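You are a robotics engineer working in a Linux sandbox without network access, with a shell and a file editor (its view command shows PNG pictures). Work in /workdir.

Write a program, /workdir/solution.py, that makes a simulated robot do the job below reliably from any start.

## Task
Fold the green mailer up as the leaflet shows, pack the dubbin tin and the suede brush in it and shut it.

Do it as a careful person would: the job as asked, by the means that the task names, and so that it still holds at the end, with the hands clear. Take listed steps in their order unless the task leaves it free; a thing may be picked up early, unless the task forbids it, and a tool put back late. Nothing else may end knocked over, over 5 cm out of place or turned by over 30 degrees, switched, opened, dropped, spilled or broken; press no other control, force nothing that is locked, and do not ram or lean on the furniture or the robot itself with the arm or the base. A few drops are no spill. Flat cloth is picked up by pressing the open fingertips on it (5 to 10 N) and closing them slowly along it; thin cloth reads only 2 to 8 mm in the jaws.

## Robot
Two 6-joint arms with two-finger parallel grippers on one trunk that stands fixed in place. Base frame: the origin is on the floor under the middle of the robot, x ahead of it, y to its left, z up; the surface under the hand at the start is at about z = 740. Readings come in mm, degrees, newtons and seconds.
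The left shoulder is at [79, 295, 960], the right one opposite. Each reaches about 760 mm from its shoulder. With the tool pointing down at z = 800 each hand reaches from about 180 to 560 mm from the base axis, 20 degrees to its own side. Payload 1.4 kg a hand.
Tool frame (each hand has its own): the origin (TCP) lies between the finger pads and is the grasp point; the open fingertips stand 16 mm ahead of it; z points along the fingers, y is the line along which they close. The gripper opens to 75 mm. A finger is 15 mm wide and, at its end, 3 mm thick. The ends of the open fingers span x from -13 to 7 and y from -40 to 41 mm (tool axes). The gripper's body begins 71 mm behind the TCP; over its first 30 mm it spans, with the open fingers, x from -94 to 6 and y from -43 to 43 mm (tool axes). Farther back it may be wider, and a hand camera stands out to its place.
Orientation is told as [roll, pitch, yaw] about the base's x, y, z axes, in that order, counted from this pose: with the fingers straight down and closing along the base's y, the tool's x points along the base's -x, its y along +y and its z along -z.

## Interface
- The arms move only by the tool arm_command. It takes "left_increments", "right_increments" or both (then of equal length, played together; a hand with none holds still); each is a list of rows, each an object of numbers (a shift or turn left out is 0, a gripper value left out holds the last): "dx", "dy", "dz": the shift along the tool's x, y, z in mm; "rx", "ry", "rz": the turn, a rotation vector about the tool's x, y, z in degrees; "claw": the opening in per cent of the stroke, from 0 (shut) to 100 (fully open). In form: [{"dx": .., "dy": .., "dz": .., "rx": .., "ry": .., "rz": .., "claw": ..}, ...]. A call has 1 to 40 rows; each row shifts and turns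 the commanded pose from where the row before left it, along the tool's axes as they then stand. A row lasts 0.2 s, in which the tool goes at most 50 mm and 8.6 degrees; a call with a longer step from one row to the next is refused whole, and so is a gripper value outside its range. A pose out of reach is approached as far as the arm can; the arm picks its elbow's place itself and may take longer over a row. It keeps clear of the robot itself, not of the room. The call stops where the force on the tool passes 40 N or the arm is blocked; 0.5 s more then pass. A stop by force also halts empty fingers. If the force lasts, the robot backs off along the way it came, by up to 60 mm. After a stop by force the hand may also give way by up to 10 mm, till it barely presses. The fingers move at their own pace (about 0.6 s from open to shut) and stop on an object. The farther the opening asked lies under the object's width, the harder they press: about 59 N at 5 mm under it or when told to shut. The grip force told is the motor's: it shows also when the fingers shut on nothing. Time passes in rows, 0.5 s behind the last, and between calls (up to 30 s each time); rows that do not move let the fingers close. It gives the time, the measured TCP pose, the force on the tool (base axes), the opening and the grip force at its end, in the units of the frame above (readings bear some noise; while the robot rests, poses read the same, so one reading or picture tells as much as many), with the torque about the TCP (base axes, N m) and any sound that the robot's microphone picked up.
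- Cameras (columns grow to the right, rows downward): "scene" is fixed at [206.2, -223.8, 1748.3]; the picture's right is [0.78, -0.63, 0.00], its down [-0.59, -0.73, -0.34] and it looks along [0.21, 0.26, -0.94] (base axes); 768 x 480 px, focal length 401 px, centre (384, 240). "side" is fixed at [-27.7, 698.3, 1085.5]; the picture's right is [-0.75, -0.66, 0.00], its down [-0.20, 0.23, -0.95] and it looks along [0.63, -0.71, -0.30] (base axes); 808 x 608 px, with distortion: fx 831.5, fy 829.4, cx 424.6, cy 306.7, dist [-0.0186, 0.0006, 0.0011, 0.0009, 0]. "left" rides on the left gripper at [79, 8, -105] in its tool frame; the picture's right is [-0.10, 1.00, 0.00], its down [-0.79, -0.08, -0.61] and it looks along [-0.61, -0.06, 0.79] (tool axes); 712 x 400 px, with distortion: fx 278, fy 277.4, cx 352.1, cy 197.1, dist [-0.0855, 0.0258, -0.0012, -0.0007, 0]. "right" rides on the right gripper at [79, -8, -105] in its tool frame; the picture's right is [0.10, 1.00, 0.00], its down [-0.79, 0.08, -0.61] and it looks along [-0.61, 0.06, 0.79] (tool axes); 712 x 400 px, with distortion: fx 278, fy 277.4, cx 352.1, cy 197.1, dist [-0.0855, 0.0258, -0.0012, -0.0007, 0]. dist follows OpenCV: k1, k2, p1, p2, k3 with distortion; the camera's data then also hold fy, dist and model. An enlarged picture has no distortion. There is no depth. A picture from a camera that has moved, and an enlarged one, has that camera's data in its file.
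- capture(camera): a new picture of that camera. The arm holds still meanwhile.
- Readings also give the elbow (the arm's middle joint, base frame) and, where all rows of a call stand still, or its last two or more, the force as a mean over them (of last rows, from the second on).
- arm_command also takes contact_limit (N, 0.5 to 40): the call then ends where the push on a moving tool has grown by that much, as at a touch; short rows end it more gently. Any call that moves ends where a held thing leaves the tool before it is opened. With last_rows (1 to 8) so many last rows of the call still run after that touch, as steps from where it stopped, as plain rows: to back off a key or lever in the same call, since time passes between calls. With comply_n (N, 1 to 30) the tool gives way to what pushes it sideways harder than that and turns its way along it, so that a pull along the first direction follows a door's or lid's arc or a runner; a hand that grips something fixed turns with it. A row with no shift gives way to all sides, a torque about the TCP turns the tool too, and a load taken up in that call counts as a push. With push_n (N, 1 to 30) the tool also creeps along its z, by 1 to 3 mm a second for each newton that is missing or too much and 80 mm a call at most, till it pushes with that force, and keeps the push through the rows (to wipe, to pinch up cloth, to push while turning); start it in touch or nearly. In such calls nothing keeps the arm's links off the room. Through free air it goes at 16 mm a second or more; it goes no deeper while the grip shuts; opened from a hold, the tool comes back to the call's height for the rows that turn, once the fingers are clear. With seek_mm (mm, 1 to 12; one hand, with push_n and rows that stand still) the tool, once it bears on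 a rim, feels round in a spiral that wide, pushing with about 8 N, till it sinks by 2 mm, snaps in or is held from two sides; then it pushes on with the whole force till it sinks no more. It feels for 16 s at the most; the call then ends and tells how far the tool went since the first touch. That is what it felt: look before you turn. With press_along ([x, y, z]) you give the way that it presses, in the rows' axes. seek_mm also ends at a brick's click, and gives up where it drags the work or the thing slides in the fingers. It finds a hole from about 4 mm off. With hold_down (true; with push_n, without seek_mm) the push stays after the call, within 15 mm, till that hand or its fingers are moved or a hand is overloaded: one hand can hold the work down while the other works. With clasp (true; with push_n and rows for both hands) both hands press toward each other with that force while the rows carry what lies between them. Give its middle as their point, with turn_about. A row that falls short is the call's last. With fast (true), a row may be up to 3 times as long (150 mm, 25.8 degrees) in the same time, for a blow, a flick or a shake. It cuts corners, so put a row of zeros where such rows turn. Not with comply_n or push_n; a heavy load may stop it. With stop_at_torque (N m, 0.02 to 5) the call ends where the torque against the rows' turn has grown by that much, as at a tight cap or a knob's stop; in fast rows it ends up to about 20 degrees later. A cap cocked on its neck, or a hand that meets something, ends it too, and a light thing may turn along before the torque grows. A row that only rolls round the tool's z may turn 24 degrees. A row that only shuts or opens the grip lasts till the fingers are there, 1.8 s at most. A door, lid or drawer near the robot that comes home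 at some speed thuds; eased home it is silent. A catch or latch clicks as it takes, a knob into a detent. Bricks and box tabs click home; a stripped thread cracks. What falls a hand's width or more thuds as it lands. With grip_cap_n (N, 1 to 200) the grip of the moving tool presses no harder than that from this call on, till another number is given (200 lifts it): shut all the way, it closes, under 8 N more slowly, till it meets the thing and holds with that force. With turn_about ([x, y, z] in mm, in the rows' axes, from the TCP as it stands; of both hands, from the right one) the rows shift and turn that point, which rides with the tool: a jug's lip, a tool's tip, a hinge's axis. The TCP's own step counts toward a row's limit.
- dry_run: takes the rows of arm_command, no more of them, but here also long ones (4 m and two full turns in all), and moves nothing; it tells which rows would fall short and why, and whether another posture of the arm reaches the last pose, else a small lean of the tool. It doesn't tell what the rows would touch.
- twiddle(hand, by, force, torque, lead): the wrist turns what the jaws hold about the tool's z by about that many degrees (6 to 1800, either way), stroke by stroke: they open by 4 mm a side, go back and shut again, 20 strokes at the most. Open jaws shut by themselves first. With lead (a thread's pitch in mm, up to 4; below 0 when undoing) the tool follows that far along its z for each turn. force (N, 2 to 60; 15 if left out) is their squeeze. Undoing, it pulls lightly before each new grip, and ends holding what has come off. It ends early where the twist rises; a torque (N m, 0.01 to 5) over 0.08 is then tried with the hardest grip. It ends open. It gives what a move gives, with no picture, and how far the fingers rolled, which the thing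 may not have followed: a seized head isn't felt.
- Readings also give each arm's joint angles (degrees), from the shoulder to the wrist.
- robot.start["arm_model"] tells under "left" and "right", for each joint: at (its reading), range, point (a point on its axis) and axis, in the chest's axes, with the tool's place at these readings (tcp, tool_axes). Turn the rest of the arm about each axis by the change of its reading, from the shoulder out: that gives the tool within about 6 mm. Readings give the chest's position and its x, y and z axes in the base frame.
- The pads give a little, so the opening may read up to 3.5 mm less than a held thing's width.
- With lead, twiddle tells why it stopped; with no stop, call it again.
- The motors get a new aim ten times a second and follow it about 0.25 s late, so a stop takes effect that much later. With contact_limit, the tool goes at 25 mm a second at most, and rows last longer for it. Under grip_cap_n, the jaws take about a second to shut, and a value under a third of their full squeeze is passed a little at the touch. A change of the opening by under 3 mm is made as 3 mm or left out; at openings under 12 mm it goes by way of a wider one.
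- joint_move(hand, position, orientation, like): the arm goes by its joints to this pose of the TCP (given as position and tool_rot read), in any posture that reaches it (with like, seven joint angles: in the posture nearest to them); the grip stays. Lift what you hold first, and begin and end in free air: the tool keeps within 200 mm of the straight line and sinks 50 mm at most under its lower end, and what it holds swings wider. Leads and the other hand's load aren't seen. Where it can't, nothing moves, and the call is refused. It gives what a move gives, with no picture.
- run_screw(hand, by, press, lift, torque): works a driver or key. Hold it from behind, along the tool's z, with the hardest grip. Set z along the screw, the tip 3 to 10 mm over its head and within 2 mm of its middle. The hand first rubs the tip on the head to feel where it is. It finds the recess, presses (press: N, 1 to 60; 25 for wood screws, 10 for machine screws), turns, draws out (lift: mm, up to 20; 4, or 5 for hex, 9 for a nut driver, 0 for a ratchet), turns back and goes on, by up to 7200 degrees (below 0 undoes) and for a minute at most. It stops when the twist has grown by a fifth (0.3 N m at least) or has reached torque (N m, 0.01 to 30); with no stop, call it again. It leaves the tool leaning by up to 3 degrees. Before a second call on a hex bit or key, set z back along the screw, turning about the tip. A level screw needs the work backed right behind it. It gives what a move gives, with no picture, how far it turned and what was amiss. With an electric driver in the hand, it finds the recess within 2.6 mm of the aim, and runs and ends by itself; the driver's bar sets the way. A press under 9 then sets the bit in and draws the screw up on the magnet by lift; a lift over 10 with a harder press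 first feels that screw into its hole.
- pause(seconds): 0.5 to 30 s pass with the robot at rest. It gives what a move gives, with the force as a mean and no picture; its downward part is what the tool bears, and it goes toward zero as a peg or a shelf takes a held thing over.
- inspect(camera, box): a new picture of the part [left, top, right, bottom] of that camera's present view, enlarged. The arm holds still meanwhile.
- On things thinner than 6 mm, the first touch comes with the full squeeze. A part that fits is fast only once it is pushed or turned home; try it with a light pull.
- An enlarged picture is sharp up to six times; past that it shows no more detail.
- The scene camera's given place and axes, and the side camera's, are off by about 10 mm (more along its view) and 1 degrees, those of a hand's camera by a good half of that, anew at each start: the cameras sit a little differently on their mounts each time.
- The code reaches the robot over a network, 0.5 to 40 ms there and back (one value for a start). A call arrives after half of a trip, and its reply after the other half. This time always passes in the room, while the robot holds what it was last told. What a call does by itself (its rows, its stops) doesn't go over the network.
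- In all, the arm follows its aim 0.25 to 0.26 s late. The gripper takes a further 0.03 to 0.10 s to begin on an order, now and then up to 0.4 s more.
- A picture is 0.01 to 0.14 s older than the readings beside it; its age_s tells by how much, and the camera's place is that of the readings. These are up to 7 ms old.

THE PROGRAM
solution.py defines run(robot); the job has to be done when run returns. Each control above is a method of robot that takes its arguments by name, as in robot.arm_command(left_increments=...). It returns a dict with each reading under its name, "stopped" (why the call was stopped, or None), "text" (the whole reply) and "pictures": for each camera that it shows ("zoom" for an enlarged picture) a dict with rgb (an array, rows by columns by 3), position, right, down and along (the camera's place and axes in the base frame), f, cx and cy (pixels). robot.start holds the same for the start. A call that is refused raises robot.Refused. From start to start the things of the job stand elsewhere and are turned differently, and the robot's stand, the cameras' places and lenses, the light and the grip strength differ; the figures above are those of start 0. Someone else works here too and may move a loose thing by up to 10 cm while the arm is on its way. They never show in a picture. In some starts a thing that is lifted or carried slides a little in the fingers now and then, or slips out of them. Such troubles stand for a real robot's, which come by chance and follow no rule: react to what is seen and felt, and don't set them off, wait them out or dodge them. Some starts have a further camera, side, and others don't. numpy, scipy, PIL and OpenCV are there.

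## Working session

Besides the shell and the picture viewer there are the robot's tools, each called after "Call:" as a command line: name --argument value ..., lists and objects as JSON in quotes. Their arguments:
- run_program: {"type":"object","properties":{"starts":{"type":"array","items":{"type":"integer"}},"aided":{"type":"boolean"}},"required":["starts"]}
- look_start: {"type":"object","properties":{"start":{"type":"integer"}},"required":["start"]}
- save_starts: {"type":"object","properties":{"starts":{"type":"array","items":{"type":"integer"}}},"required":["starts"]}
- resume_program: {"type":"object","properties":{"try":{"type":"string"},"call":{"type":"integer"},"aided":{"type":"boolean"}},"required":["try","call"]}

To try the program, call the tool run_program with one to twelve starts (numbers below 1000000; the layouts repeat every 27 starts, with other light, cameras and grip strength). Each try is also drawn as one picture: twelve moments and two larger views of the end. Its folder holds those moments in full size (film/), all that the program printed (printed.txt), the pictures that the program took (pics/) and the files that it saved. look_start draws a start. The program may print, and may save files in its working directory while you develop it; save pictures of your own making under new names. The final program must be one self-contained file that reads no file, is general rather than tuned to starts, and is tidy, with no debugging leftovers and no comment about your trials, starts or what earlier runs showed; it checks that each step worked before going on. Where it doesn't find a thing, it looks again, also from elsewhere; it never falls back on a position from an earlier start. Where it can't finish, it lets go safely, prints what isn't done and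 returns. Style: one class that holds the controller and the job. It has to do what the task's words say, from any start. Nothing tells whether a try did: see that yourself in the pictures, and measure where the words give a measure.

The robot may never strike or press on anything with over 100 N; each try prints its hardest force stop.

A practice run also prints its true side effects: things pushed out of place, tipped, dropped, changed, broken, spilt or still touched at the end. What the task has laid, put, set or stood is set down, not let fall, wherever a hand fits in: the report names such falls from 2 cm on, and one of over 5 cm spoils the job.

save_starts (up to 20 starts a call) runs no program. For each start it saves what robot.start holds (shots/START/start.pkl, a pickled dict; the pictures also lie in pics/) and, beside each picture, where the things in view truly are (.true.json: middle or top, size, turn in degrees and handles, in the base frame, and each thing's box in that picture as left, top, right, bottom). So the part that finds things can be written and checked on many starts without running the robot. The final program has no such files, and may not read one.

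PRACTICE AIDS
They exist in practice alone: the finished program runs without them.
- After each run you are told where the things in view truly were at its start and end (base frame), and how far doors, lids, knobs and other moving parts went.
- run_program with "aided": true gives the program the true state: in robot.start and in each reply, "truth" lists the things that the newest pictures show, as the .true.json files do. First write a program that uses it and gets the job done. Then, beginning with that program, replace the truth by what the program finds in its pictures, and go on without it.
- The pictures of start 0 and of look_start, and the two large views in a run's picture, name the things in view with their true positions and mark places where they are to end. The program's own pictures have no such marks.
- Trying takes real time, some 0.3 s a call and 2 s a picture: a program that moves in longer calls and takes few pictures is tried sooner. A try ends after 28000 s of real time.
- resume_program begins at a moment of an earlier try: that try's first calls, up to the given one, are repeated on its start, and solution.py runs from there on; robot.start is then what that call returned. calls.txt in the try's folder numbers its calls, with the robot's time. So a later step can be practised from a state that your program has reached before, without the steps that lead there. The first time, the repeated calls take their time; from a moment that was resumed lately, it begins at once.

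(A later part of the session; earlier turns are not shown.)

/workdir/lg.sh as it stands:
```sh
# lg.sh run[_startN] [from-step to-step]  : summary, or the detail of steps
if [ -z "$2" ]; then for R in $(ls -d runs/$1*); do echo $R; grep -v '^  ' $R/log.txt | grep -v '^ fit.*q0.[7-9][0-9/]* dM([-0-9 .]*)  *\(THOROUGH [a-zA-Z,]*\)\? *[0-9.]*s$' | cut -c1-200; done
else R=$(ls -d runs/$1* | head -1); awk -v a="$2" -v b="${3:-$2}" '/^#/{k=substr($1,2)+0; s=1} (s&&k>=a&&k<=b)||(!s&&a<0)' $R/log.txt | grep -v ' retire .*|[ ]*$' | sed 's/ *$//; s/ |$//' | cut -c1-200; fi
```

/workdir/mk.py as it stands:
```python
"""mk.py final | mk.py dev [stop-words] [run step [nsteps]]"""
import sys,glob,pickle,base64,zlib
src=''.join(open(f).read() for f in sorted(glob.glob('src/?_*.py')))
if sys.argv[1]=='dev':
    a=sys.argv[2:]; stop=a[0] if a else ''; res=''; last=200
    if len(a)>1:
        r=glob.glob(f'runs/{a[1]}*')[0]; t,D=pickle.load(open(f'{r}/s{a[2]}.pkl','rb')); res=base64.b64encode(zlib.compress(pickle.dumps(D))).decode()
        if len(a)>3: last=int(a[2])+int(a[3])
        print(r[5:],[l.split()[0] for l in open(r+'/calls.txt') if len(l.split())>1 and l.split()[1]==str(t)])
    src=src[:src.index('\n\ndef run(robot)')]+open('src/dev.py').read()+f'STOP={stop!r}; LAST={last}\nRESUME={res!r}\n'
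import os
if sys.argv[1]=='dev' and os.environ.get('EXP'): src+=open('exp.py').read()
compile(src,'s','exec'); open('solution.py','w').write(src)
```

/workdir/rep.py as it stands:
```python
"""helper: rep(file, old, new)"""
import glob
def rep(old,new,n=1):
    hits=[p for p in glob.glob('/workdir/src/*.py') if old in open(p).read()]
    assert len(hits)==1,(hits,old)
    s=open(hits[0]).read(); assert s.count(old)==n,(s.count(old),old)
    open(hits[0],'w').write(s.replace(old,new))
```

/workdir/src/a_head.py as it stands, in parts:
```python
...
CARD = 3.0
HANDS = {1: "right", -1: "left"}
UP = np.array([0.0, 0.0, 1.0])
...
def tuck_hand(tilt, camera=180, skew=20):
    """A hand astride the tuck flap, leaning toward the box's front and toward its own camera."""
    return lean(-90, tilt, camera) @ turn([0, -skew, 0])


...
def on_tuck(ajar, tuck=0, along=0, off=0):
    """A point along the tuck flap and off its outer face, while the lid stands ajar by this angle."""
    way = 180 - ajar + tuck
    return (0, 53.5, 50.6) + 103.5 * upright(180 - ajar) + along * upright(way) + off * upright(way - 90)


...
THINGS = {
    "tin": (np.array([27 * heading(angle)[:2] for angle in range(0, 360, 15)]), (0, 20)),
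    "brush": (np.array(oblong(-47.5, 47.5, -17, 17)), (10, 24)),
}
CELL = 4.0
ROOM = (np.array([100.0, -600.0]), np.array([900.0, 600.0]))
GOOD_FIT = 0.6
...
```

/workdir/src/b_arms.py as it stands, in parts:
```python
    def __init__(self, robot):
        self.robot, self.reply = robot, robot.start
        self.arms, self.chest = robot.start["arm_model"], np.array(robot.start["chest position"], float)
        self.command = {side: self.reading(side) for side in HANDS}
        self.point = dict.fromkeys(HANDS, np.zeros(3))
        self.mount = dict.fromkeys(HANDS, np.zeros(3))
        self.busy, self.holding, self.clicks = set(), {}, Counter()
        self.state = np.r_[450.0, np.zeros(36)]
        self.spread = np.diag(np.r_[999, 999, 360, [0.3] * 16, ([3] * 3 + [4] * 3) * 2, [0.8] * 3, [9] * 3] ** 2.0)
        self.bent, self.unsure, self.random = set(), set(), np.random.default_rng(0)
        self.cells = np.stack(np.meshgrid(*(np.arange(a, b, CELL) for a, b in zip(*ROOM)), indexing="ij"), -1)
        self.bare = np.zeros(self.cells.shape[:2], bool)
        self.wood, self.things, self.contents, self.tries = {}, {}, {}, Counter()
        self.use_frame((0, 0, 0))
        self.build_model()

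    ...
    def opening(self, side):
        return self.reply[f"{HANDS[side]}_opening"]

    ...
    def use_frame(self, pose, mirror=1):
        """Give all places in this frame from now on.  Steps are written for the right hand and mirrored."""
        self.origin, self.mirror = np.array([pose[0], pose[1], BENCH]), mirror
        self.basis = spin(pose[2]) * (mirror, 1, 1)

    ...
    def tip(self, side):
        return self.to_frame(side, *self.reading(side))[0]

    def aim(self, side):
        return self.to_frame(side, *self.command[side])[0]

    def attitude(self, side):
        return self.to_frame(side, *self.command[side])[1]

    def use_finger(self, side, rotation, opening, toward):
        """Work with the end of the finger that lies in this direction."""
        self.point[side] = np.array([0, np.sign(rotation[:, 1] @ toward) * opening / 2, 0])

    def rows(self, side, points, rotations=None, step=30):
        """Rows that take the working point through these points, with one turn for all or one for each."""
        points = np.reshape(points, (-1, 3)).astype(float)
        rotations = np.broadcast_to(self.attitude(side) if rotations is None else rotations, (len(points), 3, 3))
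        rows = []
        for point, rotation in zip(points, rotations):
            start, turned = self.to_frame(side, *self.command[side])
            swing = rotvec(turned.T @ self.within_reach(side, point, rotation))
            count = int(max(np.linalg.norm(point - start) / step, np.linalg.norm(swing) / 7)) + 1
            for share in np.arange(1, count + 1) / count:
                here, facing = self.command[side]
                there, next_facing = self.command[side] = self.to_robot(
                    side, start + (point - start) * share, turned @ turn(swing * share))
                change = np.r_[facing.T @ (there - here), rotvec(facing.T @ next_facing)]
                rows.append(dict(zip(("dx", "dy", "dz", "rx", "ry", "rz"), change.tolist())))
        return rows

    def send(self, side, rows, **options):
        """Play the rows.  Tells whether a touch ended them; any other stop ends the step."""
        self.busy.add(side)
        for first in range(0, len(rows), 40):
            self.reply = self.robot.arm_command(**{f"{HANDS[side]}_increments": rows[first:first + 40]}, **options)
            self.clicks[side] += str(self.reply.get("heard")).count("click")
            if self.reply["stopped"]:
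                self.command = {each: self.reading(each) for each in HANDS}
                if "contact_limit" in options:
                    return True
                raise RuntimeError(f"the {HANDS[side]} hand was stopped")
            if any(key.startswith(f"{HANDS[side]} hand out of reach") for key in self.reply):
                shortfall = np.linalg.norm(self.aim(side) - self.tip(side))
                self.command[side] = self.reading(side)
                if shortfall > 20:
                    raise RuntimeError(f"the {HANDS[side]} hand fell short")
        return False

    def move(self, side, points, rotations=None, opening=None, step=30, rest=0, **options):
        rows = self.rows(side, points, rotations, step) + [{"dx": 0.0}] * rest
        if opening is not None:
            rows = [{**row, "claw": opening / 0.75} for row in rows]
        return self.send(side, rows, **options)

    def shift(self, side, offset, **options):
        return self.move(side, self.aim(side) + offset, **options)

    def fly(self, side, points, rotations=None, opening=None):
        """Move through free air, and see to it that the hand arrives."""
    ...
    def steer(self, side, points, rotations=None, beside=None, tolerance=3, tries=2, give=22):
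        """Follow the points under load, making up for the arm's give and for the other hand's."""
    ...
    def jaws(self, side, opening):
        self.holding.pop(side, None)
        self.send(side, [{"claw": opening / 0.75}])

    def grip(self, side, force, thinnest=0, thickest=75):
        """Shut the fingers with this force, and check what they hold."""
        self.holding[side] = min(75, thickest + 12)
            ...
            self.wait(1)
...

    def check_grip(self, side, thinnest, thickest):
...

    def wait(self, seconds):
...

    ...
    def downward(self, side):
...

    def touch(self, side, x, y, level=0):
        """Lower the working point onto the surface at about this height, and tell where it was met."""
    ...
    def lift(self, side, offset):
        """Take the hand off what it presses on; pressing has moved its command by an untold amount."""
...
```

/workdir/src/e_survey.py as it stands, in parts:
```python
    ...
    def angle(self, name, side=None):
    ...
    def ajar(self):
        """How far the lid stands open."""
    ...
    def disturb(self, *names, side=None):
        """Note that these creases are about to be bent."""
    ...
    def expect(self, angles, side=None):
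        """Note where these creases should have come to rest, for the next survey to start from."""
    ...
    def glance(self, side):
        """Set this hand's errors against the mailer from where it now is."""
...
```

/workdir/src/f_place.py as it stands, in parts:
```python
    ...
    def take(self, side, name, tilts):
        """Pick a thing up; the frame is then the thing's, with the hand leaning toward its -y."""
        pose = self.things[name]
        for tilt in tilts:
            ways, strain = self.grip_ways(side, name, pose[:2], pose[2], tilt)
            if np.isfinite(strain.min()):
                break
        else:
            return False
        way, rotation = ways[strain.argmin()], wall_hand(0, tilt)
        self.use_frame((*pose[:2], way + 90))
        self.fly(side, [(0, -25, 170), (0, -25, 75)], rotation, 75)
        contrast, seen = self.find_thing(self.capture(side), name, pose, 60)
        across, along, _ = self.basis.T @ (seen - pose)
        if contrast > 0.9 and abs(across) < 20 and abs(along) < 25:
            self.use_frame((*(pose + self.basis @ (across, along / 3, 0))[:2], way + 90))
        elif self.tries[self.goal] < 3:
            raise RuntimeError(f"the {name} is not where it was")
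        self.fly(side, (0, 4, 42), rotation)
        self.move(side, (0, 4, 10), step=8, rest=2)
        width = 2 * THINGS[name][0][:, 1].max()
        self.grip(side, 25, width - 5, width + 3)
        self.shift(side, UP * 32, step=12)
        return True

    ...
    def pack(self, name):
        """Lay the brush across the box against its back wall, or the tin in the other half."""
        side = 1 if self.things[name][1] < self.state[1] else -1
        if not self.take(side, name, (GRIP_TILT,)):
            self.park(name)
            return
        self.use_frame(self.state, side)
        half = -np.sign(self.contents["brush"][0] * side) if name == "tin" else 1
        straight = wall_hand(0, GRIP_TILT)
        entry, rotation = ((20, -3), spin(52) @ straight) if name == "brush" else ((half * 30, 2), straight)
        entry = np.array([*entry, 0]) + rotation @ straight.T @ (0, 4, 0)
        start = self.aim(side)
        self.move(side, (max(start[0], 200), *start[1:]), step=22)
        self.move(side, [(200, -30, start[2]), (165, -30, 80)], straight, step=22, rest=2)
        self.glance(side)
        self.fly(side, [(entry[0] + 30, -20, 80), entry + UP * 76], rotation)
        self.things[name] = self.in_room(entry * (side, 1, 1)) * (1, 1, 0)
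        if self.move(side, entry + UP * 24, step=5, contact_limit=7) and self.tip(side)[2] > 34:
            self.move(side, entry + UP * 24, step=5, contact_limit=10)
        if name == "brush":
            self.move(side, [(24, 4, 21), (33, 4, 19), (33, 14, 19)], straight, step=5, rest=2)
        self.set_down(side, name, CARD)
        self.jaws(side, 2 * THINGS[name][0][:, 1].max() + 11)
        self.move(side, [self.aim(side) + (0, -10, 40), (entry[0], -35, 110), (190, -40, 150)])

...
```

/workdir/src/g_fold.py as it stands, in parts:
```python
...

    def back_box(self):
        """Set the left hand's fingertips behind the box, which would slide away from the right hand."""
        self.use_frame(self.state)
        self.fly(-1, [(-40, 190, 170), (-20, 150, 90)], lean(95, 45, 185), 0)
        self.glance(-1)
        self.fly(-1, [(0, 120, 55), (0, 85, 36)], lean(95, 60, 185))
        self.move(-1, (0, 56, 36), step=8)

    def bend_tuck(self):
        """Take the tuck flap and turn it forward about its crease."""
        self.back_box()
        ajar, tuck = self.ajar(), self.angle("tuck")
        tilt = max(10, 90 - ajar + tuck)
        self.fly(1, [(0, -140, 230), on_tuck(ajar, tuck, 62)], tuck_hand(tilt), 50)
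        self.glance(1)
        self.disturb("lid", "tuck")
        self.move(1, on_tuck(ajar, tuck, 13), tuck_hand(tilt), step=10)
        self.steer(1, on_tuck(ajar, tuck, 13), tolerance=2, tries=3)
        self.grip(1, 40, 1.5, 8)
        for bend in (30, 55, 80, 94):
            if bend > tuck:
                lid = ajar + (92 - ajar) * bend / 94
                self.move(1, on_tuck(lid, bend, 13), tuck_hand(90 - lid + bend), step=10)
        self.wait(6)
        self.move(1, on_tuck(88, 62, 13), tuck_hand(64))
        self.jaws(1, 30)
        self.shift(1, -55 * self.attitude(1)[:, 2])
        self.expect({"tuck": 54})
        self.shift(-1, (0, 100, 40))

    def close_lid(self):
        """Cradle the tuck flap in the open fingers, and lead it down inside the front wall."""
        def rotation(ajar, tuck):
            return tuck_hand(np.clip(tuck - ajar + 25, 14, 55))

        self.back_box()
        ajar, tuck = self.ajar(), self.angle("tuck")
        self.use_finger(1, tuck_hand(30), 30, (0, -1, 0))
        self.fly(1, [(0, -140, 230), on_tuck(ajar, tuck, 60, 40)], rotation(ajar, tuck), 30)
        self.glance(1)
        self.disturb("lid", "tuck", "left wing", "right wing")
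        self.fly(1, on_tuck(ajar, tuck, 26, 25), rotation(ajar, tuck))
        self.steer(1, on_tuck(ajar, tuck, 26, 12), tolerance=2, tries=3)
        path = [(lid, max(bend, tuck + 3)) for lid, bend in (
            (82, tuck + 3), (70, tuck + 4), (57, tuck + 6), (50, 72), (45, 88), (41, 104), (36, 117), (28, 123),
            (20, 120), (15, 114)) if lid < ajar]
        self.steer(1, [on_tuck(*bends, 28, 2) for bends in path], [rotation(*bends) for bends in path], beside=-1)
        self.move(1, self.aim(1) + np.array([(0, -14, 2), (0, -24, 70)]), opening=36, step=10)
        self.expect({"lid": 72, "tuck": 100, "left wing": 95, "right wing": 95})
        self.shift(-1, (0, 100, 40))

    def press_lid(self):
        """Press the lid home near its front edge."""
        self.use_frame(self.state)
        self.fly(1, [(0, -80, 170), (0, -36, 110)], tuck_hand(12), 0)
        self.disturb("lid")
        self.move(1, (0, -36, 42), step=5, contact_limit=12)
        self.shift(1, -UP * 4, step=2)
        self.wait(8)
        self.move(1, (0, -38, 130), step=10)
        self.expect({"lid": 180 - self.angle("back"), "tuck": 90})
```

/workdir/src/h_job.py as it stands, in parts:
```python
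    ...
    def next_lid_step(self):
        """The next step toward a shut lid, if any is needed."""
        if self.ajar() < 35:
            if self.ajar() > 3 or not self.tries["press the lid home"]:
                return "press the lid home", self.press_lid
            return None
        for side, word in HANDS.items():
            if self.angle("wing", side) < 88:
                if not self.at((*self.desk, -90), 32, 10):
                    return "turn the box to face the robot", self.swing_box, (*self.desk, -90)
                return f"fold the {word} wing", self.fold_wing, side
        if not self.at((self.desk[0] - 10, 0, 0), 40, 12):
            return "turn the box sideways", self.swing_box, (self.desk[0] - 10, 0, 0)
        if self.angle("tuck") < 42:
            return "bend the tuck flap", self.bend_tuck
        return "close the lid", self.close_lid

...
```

```bash
cd /workdir; sed -n 29,34p runs/080_start7/log.txt | cut -c1-170; grep -l 'the held' runs/*/log.txt; grep -h 'the held' runs/*/log.txt | cut -c1-120; grep -h 'held' runs/080_start7/calls.txt | cut -c1-300; grep -ho 'stopped in row [0-9]* ([a-z]* hand): .\{0,12\}' runs/08*/log.txt | sed 's/row [0-9]*//' | sort | uniq -c; grep -h '^!!' runs/080*/log.txt | sort | uniq -c
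```

```text
 fit6 scene q0.98/357 dM(-5 1 -0.3)    0.2s
  find tin scene c1.69 [622. 331.   0.] true [625.0, 331.0, 750.0] 30.0 0
#1 t42.2 [M=534,79,55] -> set the brush aside
  [46] r take.fly (2 -26 77) e(-2 1 -2) F(0 0 1) o75 |   
  find brush right c1.64 [ 491. -256.   18.] true [499.0, -259.0, 752.0] 17.0 0
  [48] r take.fly (0 1 42) e(0 3 0) F(-1 -2 0) o75 |   
runs/075_start2/log.txt
runs/080_start0/log.txt
runs/080_start7/log.txt
  [1179] l press (87 -5 36) e(0 0 0) F(4 -2 4) o22 H22 | lt=38 li=94 rbe=90 M=419,52,-88 stopped in row 1 (left hand): t
  [1219] l press (91 -8 35) e(0 0 0) F(9 -5 11) o20 H24 | lfe=89 lo=86 lt=36 li=106 M=416,48,-88 stopped in row 1 (left 
  [820] r press (86 -3 34) e(0 0 0) F(1 -2 3) o41 H22 | F=90 B=72 rfe=93 rbe=96 ro=89 rt=22 ri=96 stopped in row 2 (righ
  [822] r retire (427 -17 50) e(0 0 0) F(1 -1 0) o39 H21 | rbe=87 ro=83 rt=32 ri=76 stopped in row 2 (right hand): the h
  [922] r press (90 -4 19) e(0 0 0) F(1 -2 1) o35 H21 | rfe=93 rbe=89 ro=88 rt=42 ri=103 stopped in row 2 (right hand): 
  [1018] r press (89 -5 20) e(0 0 0) F(0 -1 2) o35 H21 | rfe=93 rbe=89 ro=89 rt=37 ri=106 stopped in row 2 (right hand):
  [1104] r press (92 -4 20) e(0 0 0) F(1 0 1) o36 H21 | lo=1 rfe=93 rbe=89 ro=89 rt=38 ri=108 stopped in row 2 (right ha
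  [1342] r steer (2 -39 53) e(0 0 0) F(-1 -3 3) o30 H2 |  stopped in row 1 (right hand): the held  
  [1412] r steer (2 -40 53) e(0 0 0) F(-1 -3 3) o30 H1 |  stopped in row 1 (right hand): the held  
    125 stopped in  (left hand): the force  
      9 stopped in  (right hand): the forc 
     92 stopped in  (right hand): the force 
      1 stopped in  (right hand): the force cl
      7 stopped in  (right hand): the held  
      1 !! Not done: could not bend the tuck flap (5 tries were not enough); the steps after that are left undone.
      1 !! Not done: could not break the walls' creases (5 tries were not enough); the steps after that are left undone.
      1 !! Not done: could not roll the right wall in (5 tries were not enough); the steps after that are left undone.
      2 !! Not done: could not square the walls for the right side (5 tries were not enough); the steps after that are left undone.
      2 !! Not done: could not turn the blank through its last 60 degrees (5 tries were not enough); the steps after that are left undone.
      1 !! Not done: could not turn the blank through its last 90 degrees (5 tries were not enough); the steps after that are left undone.
      2 !! The mailer is folded, packed and shut.
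      4 !! bend the tuck flap: the right hand does not hold what it should
      5 !! break the walls' creases: the right hand fell short
      1 !! close the lid: the mailer is not where it was
      2 !! close the lid: the right hand was stopped
      4 !! roll the right wall in: the right hand was stopped
      3 !! set the brush aside: the right hand fell short
      1 !! set the tin aside: the left hand does not hold what it should
```

```bash
cd /workdir; cp -r src src_086; cat > e.py <<'EOF'
from rep import rep
rep('''        """Play the rows.  Tells whether a touch ended them; any other stop ends the step."""''',
'''        """Play the rows.  Tells whether a touch, or card leaving the open fingers, ended them early."""''')
rep('''                if "contact_limit" in options:
                    return True
''','''                if "contact_limit" in options or ("held" in self.reply["stopped"] and side not in self.holding):
                    return True
''')
rep('''        rows = self.rows(side, points, rotations, step) + [{"dx": 0.0}] * rest
        if opening is not None:
            rows = [{**row, "claw": opening / 0.75} for row in rows]
        return self.send(side, rows, **options)
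''','''        """Take the working point through these points.  Tells whether a touch ended the move."""
        points, rotations = self.poses(side, points, rotations)
        claw = {} if opening is None else {"claw": opening / 0.75}
        for _ in range(3):
            path = np.vstack([self.aim(side), points])
            rows = self.rows(side, points, rotations, step) + [{"dx": 0.0}] * rest
            stopped = self.send(side, [{**row, **claw} for row in rows], **options)
            if not stopped or "contact_limit" in options:
                return stopped
            gaps = np.linalg.norm(path - self.tip(side), axis=1)
            leg = np.argmin(gaps[:-1] + gaps[1:] - np.linalg.norm(np.diff(path, axis=0), axis=1))
            points, rotations = points[leg:], rotations[leg:]
        raise RuntimeError(f"the {HANDS[side]} hand was stopped")
''')
rep('''    def rows(self, side, points, rotations=None, step=30):
        """Rows that take the working point through these points, with one turn for all or one for each."""
        points = np.reshape(points, (-1, 3)).astype(float)
        rotations = np.broadcast_to(self.attitude(side) if rotations is None else rotations, (len(points), 3, 3))
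        rows = []
''','''    def poses(self, side, points, rotations):
        """One or more points, each with its turn: its own, one for all, or the present one."""
        points = np.reshape(points, (-1, 3)).astype(float)
        return points, np.broadcast_to(self.attitude(side) if rotations is None else rotations, (len(points), 3, 3))

    def rows(self, side, points, rotations, step):
        rows = []
''')
rep('''        points = np.reshape(points, (-1, 3))
        rotations = np.broadcast_to(self.attitude(side) if rotations is None else rotations, (len(points), 3, 3))
        lead, anchor''','''        points, rotations = self.poses(side, points, rotations)
        lead, anchor''')
rep('''        self.move(side, (0, 4, 10), step=8, rest=2)
        width = 2 * THINGS[name][0][:, 1].max()
        self.grip(side, 25, width - 5, width + 3)
''','''        if self.move(side, (0, 4, 10), step=5, rest=2, contact_limit=14) and self.tip(side)[2] > 16:
            raise RuntimeError(f"the fingers do not get round the {name}")
        self.grip(side, 25, *WIDTHS[name])
''')
rep('''        width = 2 * THINGS[name][0][:, 1].max()
        self.check_grip(side, width - 5, width + 3)
''','''        self.check_grip(side, *WIDTHS[name])
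''')
rep('''        self.jaws(side, 2 * THINGS[name][0][:, 1].max() + 11)
''','''        self.jaws(side, self.opening(side) + 12)
''')
rep('''CELL = 4.0
''','''WIDTHS = {"tin": (49, 57), "brush": (20, 37)}
CELL = 4.0
''')
rep('''((half * 30, 2), straight)''','''((half * 27, 2), straight)''')
rep('''    def back_box(self):''','''    def seat_brush(self):
        """Slide the brush against the back wall again, so that the tuck flap has room in front of it."""
        x = self.contents["brush"][0] - 4
        self.use_frame(self.state)
        self.fly(1, [(x, -110, 160), (x, -30, 90)], tuck_hand(25), 0)
        self.glance(1)
        z = self.touch(1, x, -22, CARD + 24)
        self.move(1, (x, 6, z), step=3, rest=3, push_n=4, press_along=self.downward(1))
        self.lift(1, (0, -30, 70))

    def back_box(self):''')
rep('''        if self.angle("tuck") < 42:
''','''        if not self.tries["push the brush back"]:
            return "push the brush back", self.seat_brush
        if self.angle("tuck") < 42 and not self.tries["close the lid"]:
''')
rep('''        ajar, tuck = self.ajar(), self.angle("tuck")
        self.use_finger(1, tuck_hand(30), 30, (0, -1, 0))''','''        ajar, tuck = self.ajar(), np.clip(self.angle("tuck"), 42, 75)
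        self.use_finger(1, tuck_hand(30), 30, (0, -1, 0))''')
rep('''        self.steer(1, [on_tuck(*bends, 28, 2) for bends in path], [rotation(*bends) for bends in path], beside=-1)
        self.move(1, self.aim(1) + np.array([(0, -14, 2), (0, -24, 70)]), opening=36, step=10)
        self.expect({"lid": 72, "tuck": 100, "left wing": 95, "right wing": 95})
''','''        self.expect({"lid": 72, "tuck": 100, "left wing": 95, "right wing": 95})
        self.steer(1, [on_tuck(*bends, 28, 2) for bends in path], [rotation(*bends) for bends in path], beside=-1)
        self.move(1, self.aim(1) + np.array([(0, -14, 2), (0, -24, 70)]), opening=36, step=10)
''')
rep('''        """Press the lid home near its front edge."""
        self.use_frame(self.state)
        self.fly(1, [(0, -80, 170), (0, -36, 110)], tuck_hand(12), 0)
        self.disturb("lid")
        self.move(1, (0, -36, 42), step=5, contact_limit=12)
        self.shift(1, -UP * 4, step=2)
        self.wait(8)
        self.move(1, (0, -38, 130), step=10)
        self.expect({"lid": 180 - self.angle("back"), "tuck": 90})
''','''        """Press the lid home near its front edge, and feel how far down it has gone."""
        self.use_frame(self.state)
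        self.fly(1, [(0, -90, 170), (0, -70, 130)], tuck_hand(12), 0)
        self.glance(1)
        self.fly(1, (0, -36, 112))
        self.disturb("lid")
        self.move(1, (0, -36, 42), step=5, contact_limit=8 + 4 * self.tries[self.goal])
        self.shift(1, -UP * 4, step=2)
        self.wait(8)
        self.gap = max(0, self.tip(1)[2] - on_tuck(0)[2] - CARD / 2)
        self.move(1, (0, -38, 130), step=10)
        self.expect({"lid": 180 - self.angle("back") - np.degrees(self.gap / 90), "tuck": 90})
''')
rep('''            if self.ajar() > 3 or not self.tries["press the lid home"]:
''','''            if self.gap > 6 or self.ajar() > 8:
''')
rep('''self.busy, self.holding, self.clicks = set(), {}, Counter()''','''self.busy, self.holding, self.clicks, self.gap = set(), {}, Counter(), np.inf''')
EOF
python3 e.py && python3 mk.py dev '' 086_start19 28
```

```text
086_start19 ['707']
```

Call:
resume_program --try "086_start19" --call 707 --aided true

```text
start 19: the program ran to its end; ended at 1388 s after 86 calls; force stops 0; side effects: none; picture: runs/087_start19/film.png
truly, at the start (base frame, mm): green mailer middle [471.0, -83.0, 741.0], turned -62.0 degrees; dubbin tin middle [547.0, 172.0, 750.0], turned 180.0 degrees; green mailer inside top [474.0, -81.0, 743.0], turned -62.0 degrees; suede brush middle [557.0, -362.0, 752.0], turned 46.0 degrees; scrap tray middle [410.0, -565.0, 752.0], turned -90.0 degrees; green mailer right front ear middle [453.0, -214.0, 741.0], turned to -0.0 degrees (shut 90.0, open 0.0)
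truly, at the end (base frame, mm): green mailer middle [448.0, 5.0, 741.0], turned 2.0 degrees; dubbin tin middle [416.0, -6.0, 753.0], turned -89.0 degrees; green mailer inside top [448.0, 9.0, 743.0], turned 2.0 degrees; suede brush middle [481.0, 9.0, 755.0], turned 90.0 degrees; scrap tray middle [410.0, -565.0, 752.0], turned -90.0 degrees; boot stud middle [458.0, -700.0, 870.0], turned -90.0 degrees; worn stud middle [502.0, -700.0, 866.0], turned -90.0 degrees; green mailer back wall middle [446.0, 58.0, 766.0], turned to 91.1 degrees (shut 90.0, open 0.0); green mailer left front ear middle [364.0, -29.0, 765.0], turned to 89.5 degrees (shut 90.0, open 0.0); green mailer front wall middle [450.0, -49.0, 766.0], turned to 89.4 degrees (shut 90.0, open 0.0); green mailer left back ear middle [361.0, 32.0, 764.0], turned to 89.5 degrees (shut 90.0, open 0.0); green mailer tuck flap middle [450.0, -46.0, 765.0], turned to 87.9 degrees (shut 90.0, open 0.0); green mailer left wall top middle [363.0, 2.0, 791.0], turned to 81.3 degrees (shut 90.0, open 0.0); green mailer left outer wall middle [359.0, 2.0, 766.0], turned to 89.5 degrees (shut 90.0, open 0.0); green mailer left lid wing middle [374.0, 2.0, 771.0], turned to 102.4 degrees (shut 90.0, open 0.0); green mailer left inner wall middle [366.0, 2.0, 768.0], turned to 97.8 degrees (shut 90.0, open 0.0)
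truly, parts that move: green mailer right front ear turns from 90 (shut) to 0 (open) degrees: -0 at the start, -0 to 89.5 on the way, 89.5 at the end; green mailer right wall top turns from 90 (shut) to 0 (open) degrees: 79.3 at the start, 79.3 to 79.3 on the way, 79.3 at the end; green mailer right lid wing turns from 90 (shut) to 0 (open) degrees: -1.2 at the start, -1.2 to 172 on the way, 102.2 at the end; green mailer right outer wall turns from 90 (shut) to 0 (open) degrees: 89.5 at the start, 89.5 to 89.5 on the way, 89.5 at the end; green mailer right inner wall turns from 90 (shut) to 0 (open) degrees: 99.7 at the start, 99.7 to 99.7 on the way, 99.7 at the end; green mailer right back ear turns from 90 (shut) to 0 (open) degrees: 89.5 at the start, 89.5 to 89.5 on the way, 89.5 at the end; green mailer front wall turns from 90 (shut) to 0 (open) degrees: 89.4 at the start, 89.4 to 89.5 on the way, 89.4 at the end; green mailer tuck flap turns from 90 (shut) to 0 (open) degrees: 0.3 at the start, 0.2 to 118.4 on the way, 87.9 at the end
```

```bash
cd /workdir; sh lg.sh 087_start19 28 | cut -c1-150 | head -14; grep -v '^ ' runs/087_start19/log.txt | cut -c1-220; tail -14 runs/087_start19/log.txt | cut -c1-150
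```

```text
#28 t1252.0 [F=90 B=91 lo=90 lt=81 li=98 lw=102 rw=102 M=438,1,0] tin(-31 -9 13 ) brush(31 -4 15 -2) -> push the brush back
  [1256] r fly (27 -30 90) e(4 0 0) F(-3 -1 0) o0 | F=90 B=91 tk=1 lo=90 lt=81 li=98 lw=102 rbe=90 ro=90 rt=79 ri=100 rw=102 M=438,1,0 in= tin(-31 -9 
  fit81 right q0.73/86 dM(2 7 0.2) [-2.5 -1.1 -0.3  6.4 -7.8  5.2] OFF B:94/91 lid:-4/0  0.2s
  [1258] r touch.fly (30 -22 40) e(1 0 -1) F(0 -1 2) o0 | rfe=90
  [1260] r touch (29 -21 26) e(0 0 0) F(-2 -2 3) o0 |  stopped in row 8 (right hand): the force
  [1263] r  (36 6 25) e(-5 0 1) F(-3 -4 6) o0 | M=439,3,0 in= tin(-31 -9 13 ) brush(33 4 15 -2)
  [1265] r lift (36 -24 97) e(0 0 10) F(1 0 -1) o0
 fit82 scene q0.87/193 dM(1 5 0.2)  OFF B:94/91 lid:-5/0  0.1s
#28 t1252.0 [F=90 B=91 lo=90 lt=81 li=98 lw=102 rw=102 M=438,1,0] tin(-31 -9 13 ) brush(31 -4 15 -2) -> push the brush back
#29 t1270.5 [F=90 B=91 lo=90 lt=81 li=98 lw=102 rfe=90 rbe=90 ro=90 rt=79 ri=100 rw=102 M=439,3,0] tin(-31 -9 13 ) brush(33 4 15 -2) -> bend the tuck flap
#30 t1315.9 [F=90 B=90 tk=50 lbe=90 lo=90 lt=81 li=98 lw=102 rfe=90 rbe=90 ro=90 rt=79 ri=100 rw=102 M=442,3,-2] tin(-32 -10 13 ) brush(34 3 15 -2) -> close the lid
#31 t1359.6 [F=89 B=92 lid=70 tk=102 lbe=90 lo=90 lt=81 li=98 lw=102 rfe=90 rbe=90 ro=90 rt=79 ri=100 rw=102 M=448,5,2] tin(-32 -10 13 ) brush(33 3 15 -2) -> press the lid home
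#32 t1387.9 [F=89 B=91 lid=92 tk=88 lbe=90 lo=90 lt=81 li=98 lw=102 rfe=90 rbe=90 ro=90 rt=79 ri=100 rw=102 M=448,5,2] tin(-32 -10 13 ) brush(33 3 15 -2) -> None
!! The mailer is folded, packed and shut.
END t1388 calls 86 wall 150
#31 t1359.6 [F=89 B=92 lid=70 tk=102 lbe=90 lo=90 lt=81 li=98 lw=102 rfe=90 rbe=90 ro=90 rt=79 ri=100 rw=102 M=448,5,2] tin(-32 -10 13 ) brush(33 3 15
  [1364] r fly (-1 -70 132) e(1 0 -2) F(-1 0 2) o1 |   
  fit89 right q0.99/100 dM(1 3 0.1) [-0.3  1.5 -0.3  6.  -8.   0.8] OFF lw:95/102  0.1s
  [1367] r fly (-3 -37 113) e(3 1 -1) F(-2 -2 -1) o1 |   
  [1371] r  (-2 -37 51) e(0 0 0) F(1 0 5) o1 | B=91 lid=92 tk=88 stopped in row 15 (right hand): the forc 
  [1372] r  (-2 -36 51) e(0 0 -3) F(-2 -3 6) o1 |   
  wait 8 | 
  [1383] r  (2 -36 126) e(-2 -2 4) F(1 0 -2) o1 |   
  [1384] r retire (438 -39 220) e(-5 -2 3) F(0 0 -1) o1 |   
  [1387] r retire (305 -400 221) e(5 0 -6) F(-3 1 -1) o1 |   
 fit90 scene q0.90/161 dM(2 4 -0.0)  OFF lw:95/102 rsum:191/179  0.6s
#32 t1387.9 [F=89 B=91 lid=92 tk=88 lbe=90 lo=90 lt=81 li=98 lw=102 rfe=90 rbe=90 ro=90 rt=79 ri=100 rw=102 M=448,5,2] tin(-32 -10 13 ) brush(33 3 15 
!! The mailer is folded, packed and shut.
END t1388 calls 86 wall 150
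```

```bash
cd /workdir; python3 mk.py dev ''
```

```text
(no output)
```

Call:
run_program --starts '[3,6,17,18,14,2,5,9,20,0,4,11]' --aided true

```text
start 3: the program ran to its end; ended at 1725 s after 994 calls; force stops 2, the hardest at 46 N; side effects: none; picture: runs/088_start3/film.png
truly, at the start (base frame, mm): green mailer middle [409.0, -19.0, 741.0], turned -72.0 degrees; dubbin tin middle [561.0, 219.0, 750.0], turned -41.0 degrees; green mailer inside top [413.0, -18.0, 743.0], turned -72.0 degrees; suede brush middle [511.0, -292.0, 752.0], turned 37.0 degrees; boot stud middle [508.0, -600.0, 870.0], turned -90.0 degrees; scrap tray middle [460.0, -465.0, 752.0], turned -90.0 degrees; worn stud middle [552.0, -600.0, 866.0], turned -90.0 degrees; green mailer left inner wall middle [358.0, 141.0, 741.0], turned to 0.0 degrees (shut 90.0, open 0.0); green mailer right front ear middle [369.0, -145.0, 741.0], turned to -0.0 degrees (shut 90.0, open 0.0); green mailer left wall top middle [366.0, 115.0, 741.0], turned to 0.0 degrees (shut 90.0, open 0.0); green mailer right inner wall middle [460.0, -179.0, 741.0], turned to 0.0 degrees (shut 90.0, open 0.0); green mailer right wall top middle [452.0, -153.0, 741.0], turned to 0.0 degrees (shut 90.0, open 0.0); green mailer left outer wall middle [375.0, 89.0, 741.0], turned to -0.0 degrees (shut 90.0, open 0.0)
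truly, at the end (base frame, mm): green mailer middle [433.0, 13.0, 741.0], turned 7.0 degrees; dubbin tin middle [398.0, 9.0, 753.0], turned 66.0 degrees; green mailer inside top [432.0, 17.0, 743.0], turned 7.0 degrees; suede brush middle [458.0, 20.0, 755.0], turned 97.0 degrees; scrap tray middle [460.0, -465.0, 752.0], turned -90.0 degrees; boot stud middle [508.0, -600.0, 870.0], turned -90.0 degrees; worn stud middle [552.0, -600.0, 866.0], turned -90.0 degrees; green mailer back wall middle [426.0, 65.0, 766.0], turned to 91.1 degrees (shut 90.0, open 0.0); green mailer left back ear middle [345.0, 33.0, 764.0], turned to 89.5 degrees (shut 90.0, open 0.0); green mailer left front ear middle [352.0, -28.0, 765.0], turned to 89.5 degrees (shut 90.0, open 0.0); green mailer left wall top middle [348.0, 3.0, 791.0], turned to 81.5 degrees (shut 90.0, open 0.0); green mailer front wall middle [439.0, -41.0, 766.0], turned to 89.4 degrees (shut 90.0, open 0.0); green mailer tuck flap middle [439.0, -38.0, 765.0], turned to 87.9 degrees (shut 90.0, open 0.0); green mailer lid middle [433.0, 13.0, 788.0], turned to 91.5 degrees (shut 90.0, open 0.0); green mailer left lid wing middle [360.0, 4.0, 771.0], turned to 102.2 degrees (shut 90.0, open 0.0); green mailer left inner wall middle [352.0, 3.0, 767.0], turned to 97.6 degrees (shut 90.0, open 0.0)
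truly, parts that move: green mailer left inner wall turns from 90 (shut) to 0 (open) degrees: 0 at the start, 0 to 107.7 on the way, 97.6 at the end; green mailer right front ear turns from 90 (shut) to 0 (open) degrees: -0 at the start, -31.3 to 161.3 on the way, 89.5 at the end; green mailer left wall top turns from 90 (shut) to 0 (open) degrees: 0 at the start, 0 to 99.1 on the way, 81.5 at the end; green mailer right inner wall turns from 90 (shut) to 0 (open) degrees: 0 at the start, 0 to 110.9 on the way, 99.1 at the end; green mailer right wall top turns from 90 (shut) to 0 (open) degrees: 0 at the start, 0 to 92.4 on the way, 79.9 at the end; green mailer left outer wall turns from 90 (shut) to 0 (open) degrees: -0 at the start, -0 to 90.7 on the way, 89.5 at the end; green mailer right outer wall turns from 90 (shut) to 0 (open) degrees: -0 at the start, -0 to 94.2 on the way, 89.5 at the end; green mailer front wall turns from 90 (shut) to 0 (open) degrees: 0 at the start, 0 to 147.4 on the way, 89.4 at the end

start 6: the program ran to its end; ended at 1381 s after 796 calls; force stops 0; side effects: none; picture: runs/088_start6/film.png
truly, at the start (base frame, mm): green mailer middle [378.0, -49.0, 741.0], turned -82.0 degrees; dubbin tin middle [581.0, 160.0, 750.0], turned 137.0 degrees; green mailer inside top [382.0, -48.0, 743.0], turned -82.0 degrees; suede brush middle [308.0, -274.0, 752.0], turned 98.0 degrees; green mailer right front ear middle [317.0, -167.0, 741.0], turned to -0.0 degrees (shut 90.0, open 0.0); green mailer front wall middle [301.0, -60.0, 741.0], turned to 0.0 degrees (shut 90.0, open 0.0); green mailer right outer wall middle [394.0, -161.0, 741.0], turned to -0.0 degrees (shut 90.0, open 0.0); green mailer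 right wall top middle [398.0, -189.0, 741.0], turned to 0.0 degrees (shut 90.0, open 0.0); green mailer right inner wall middle [401.0, -216.0, 741.0], turned to 0.0 degrees (shut 90.0, open 0.0); green mailer right back ear middle [469.0, -145.0, 741.0], turned to 0.0 degrees (shut 90.0, open 0.0); green mailer back wall middle [456.0, -38.0, 741.0], turned to -0.0 degrees (shut 90.0, open 0.0); green mailer left front ear middle [287.0, 47.0, 741.0], turned to -0.0 degrees (shut 90.0, open 0.0); green mailer left outer wall middle [363.0, 63.0, 741.0], turned to -0.0 degrees (shut 90.0, open 0.0); green mailer right lid wing middle [546.0, -121.0, 741.0], turned to 0.0 degrees (shut 90.0, open 0.0); green mailer left wall top middle [359.0, 91.0, 741.0], turned to 0.0 degrees (shut 90.0, open 0.0); green mailer left back ear middle [439.0, 69.0, 741.0], turned to 0.0 degrees (shut 90.0, open 0.0)
truly, at the end (base frame, mm): green mailer middle [444.0, -3.0, 741.0], turned 4.0 degrees; dubbin tin middle [419.0, -16.0, 753.0], turned -117.0 degrees; green mailer inside top [444.0, 1.0, 743.0], turned 4.0 degrees; suede brush middle [481.0, 3.0, 755.0], turned -88.0 degrees; scrap tray middle [360.0, -465.0, 752.0], turned -90.0 degrees; boot stud middle [408.0, -600.0, 870.0], turned -90.0 degrees; worn stud middle [452.0, -600.0, 866.0], turned -90.0 degrees; green mailer left front ear middle [361.0, -38.0, 765.0], turned to 89.5 degrees (shut 90.0, open 0.0); green mailer front wall middle [448.0, -56.0, 766.0], turned to 89.4 degrees (shut 90.0, open 0.0); green mailer back wall middle [441.0, 50.0, 766.0], turned to 91.1 degrees (shut 90.0, open 0.0); green mailer tuck flap middle [448.0, -53.0, 765.0], turned to 88.0 degrees (shut 90.0, open 0.0); green mailer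 left back ear middle [357.0, 22.0, 764.0], turned to 89.5 degrees (shut 90.0, open 0.0); green mailer left wall top middle [359.0, -8.0, 791.0], turned to 80.5 degrees (shut 90.0, open 0.0); green mailer left outer wall middle [356.0, -8.0, 766.0], turned to 89.5 degrees (shut 90.0, open 0.0); green mailer left inner wall middle [363.0, -8.0, 768.0], turned to 98.5 degrees (shut 90.0, open 0.0); green mailer left lid wing middle [371.0, -7.0, 771.0], turned to 102.1 degrees (shut 90.0, open 0.0)
truly, parts that move: green mailer right front ear turns from 90 (shut) to 0 (open) degrees: -0 at the start, -27.2 to 158.1 on the way, 89.5 at the end; green mailer front wall turns from 90 (shut) to 0 (open) degrees: 0 at the start, 0 to 145.8 on the way, 89.4 at the end; green mailer right outer wall turns from 90 (shut) to 0 (open) degrees: -0 at the start, -0 to 90.9 on the way, 89.5 at the end; green mailer right wall top turns from 90 (shut) to 0 (open) degrees: 0 at the start, 0 to 95.5 on the way, 79.9 at the end; green mailer right inner wall turns from 90 (shut) to 0 (open) degrees: 0 at the start, 0 to 111.2 on the way, 99.1 at the end; green mailer right back ear turns from 90 (shut) to 0 (open) degrees: 0 at the start, -17.3 to 144.3 on the way, 89.5 at the end; green mailer back wall turns from 90 (shut) to 0 (open) degrees: -0 at the start, -0.2 to 143.8 on the way, 91.1 at the end; green mailer left front ear turns from 90 (shut) to 0 (open) degrees: -0 at the start, -27.2 to 157.1 on the way, 89.5 at the end

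start 17: the program ran to its end; ended at 1541 s after 877 calls; force stops 1, the hardest at 46 N; side effects: none; picture: runs/088_start17/film.png
truly, at the start (base frame, mm): green mailer middle [461.0, 112.0, 741.0], turned -84.0 degrees; dubbin tin middle [424.0, 363.0, 750.0], turned 48.0 degrees; green mailer inside top [465.0, 112.0, 743.0], turned -84.0 degrees; suede brush middle [735.0, -163.0, 752.0], turned 153.0 degrees; green mailer left front ear middle [374.0, 212.0, 741.0], turned to -0.0 degrees (shut 90.0, open 0.0); green mailer left outer wall middle [450.0, 225.0, 741.0], turned to -0.0 degrees (shut 90.0, open 0.0); green mailer left wall top middle [447.0, 252.0, 741.0], turned to 0.0 degrees (shut 90.0, open 0.0); green mailer front wall middle [383.0, 104.0, 741.0], turned to 0.0 degrees (shut 90.0, open 0.0); green mailer left inner wall middle [444.0, 279.0, 741.0], turned to 0.0 degrees (shut 90.0, open 0.0); scrap tray middle [510.0, -415.0, 752.0], turned -90.0 degrees; green mailer left back ear middle [526.0, 227.0, 741.0], turned to 0.0 degrees (shut 90.0, open 0.0); green mailer back wall middle [539.0, 120.0, 741.0], turned to -0.0 degrees (shut 90.0, open 0.0); green mailer right front ear middle [395.0, -3.0, 741.0], turned to -0.0 degrees (shut 90.0, open 0.0); green mailer right outer wall middle [472.0, 0.0, 741.0], turned to -0.0 degrees (shut 90.0, open 0.0); green mailer left lid wing middle [606.0, 222.0, 741.0], turned to 0.0 degrees (shut 90.0, open 0.0); green mailer right wall top middle [475.0, -28.0, 741.0], turned to 0.0 degrees (shut 90.0, open 0.0)
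truly, at the end (base frame, mm): green mailer middle [447.0, 1.0, 741.0], turned -1.0 degrees; dubbin tin middle [408.0, 2.0, 753.0], turned 117.0 degrees; green mailer inside top [447.0, 5.0, 743.0], turned -1.0 degrees; suede brush middle [468.0, 1.0, 755.0], turned -99.0 degrees; scrap tray middle [510.0, -415.0, 752.0], turned -90.0 degrees; boot stud middle [558.0, -550.0, 870.0], turned -90.0 degrees; worn stud middle [602.0, -550.0, 866.0], turned -90.0 degrees; green mailer front wall middle [446.0, -53.0, 766.0], turned to 89.3 degrees (shut 90.0, open 0.0); green mailer left front ear middle [362.0, -28.0, 765.0], turned to 89.5 degrees (shut 90.0, open 0.0); green mailer tuck flap middle [447.0, -50.0, 765.0], turned to 87.9 degrees (shut 90.0, open 0.0); green mailer back wall middle [448.0, 54.0, 766.0], turned to 91.1 degrees (shut 90.0, open 0.0); green mailer left back ear middle [363.0, 32.0, 764.0], turned to 89.5 degrees (shut 90.0, open 0.0); green mailer left wall top middle [362.0, 2.0, 791.0], turned to 81.6 degrees (shut 90.0, open 0.0); green mailer left lid wing middle [374.0, 2.0, 771.0], turned to 102.3 degrees (shut 90.0, open 0.0); green mailer left outer wall middle [359.0, 3.0, 766.0], turned to 89.5 degrees (shut 90.0, open 0.0); green mailer left inner wall middle [366.0, 2.0, 767.0], turned to 97.5 degrees (shut 90.0, open 0.0)
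truly, parts that move: green mailer left front ear turns from 90 (shut) to 0 (open) degrees: -0 at the start, -20.9 to 159.2 on the way, 89.5 at the end; green mailer left outer wall turns from 90 (shut) to 0 (open) degrees: -0 at the start, -0.1 to 90.6 on the way, 89.5 at the end; green mailer left wall top turns from 90 (shut) to 0 (open) degrees: 0 at the start, 0 to 98.4 on the way, 81.6 at the end; green mailer front wall turns from 90 (shut) to 0 (open) degrees: 0 at the start, 0 to 143.5 on the way, 89.3 at the end; green mailer left inner wall turns from 90 (shut) to 0 (open) degrees: 0 at the start, 0 to 106.2 on the way, 97.5 at the end; green mailer left back ear turns from 90 (shut) to 0 (open) degrees: 0 at the start, -21.9 to 140.4 on the way, 89.5 at the end; green mailer back wall turns from 90 (shut) to 0 (open) degrees: -0 at the start, -0.5 to 145.6 on the way, 91.1 at the end; green mailer right front ear turns from 90 (shut) to 0 (open) degrees: -0 at the start, -20.9 to 149.7 on the way, 89.5 at the end

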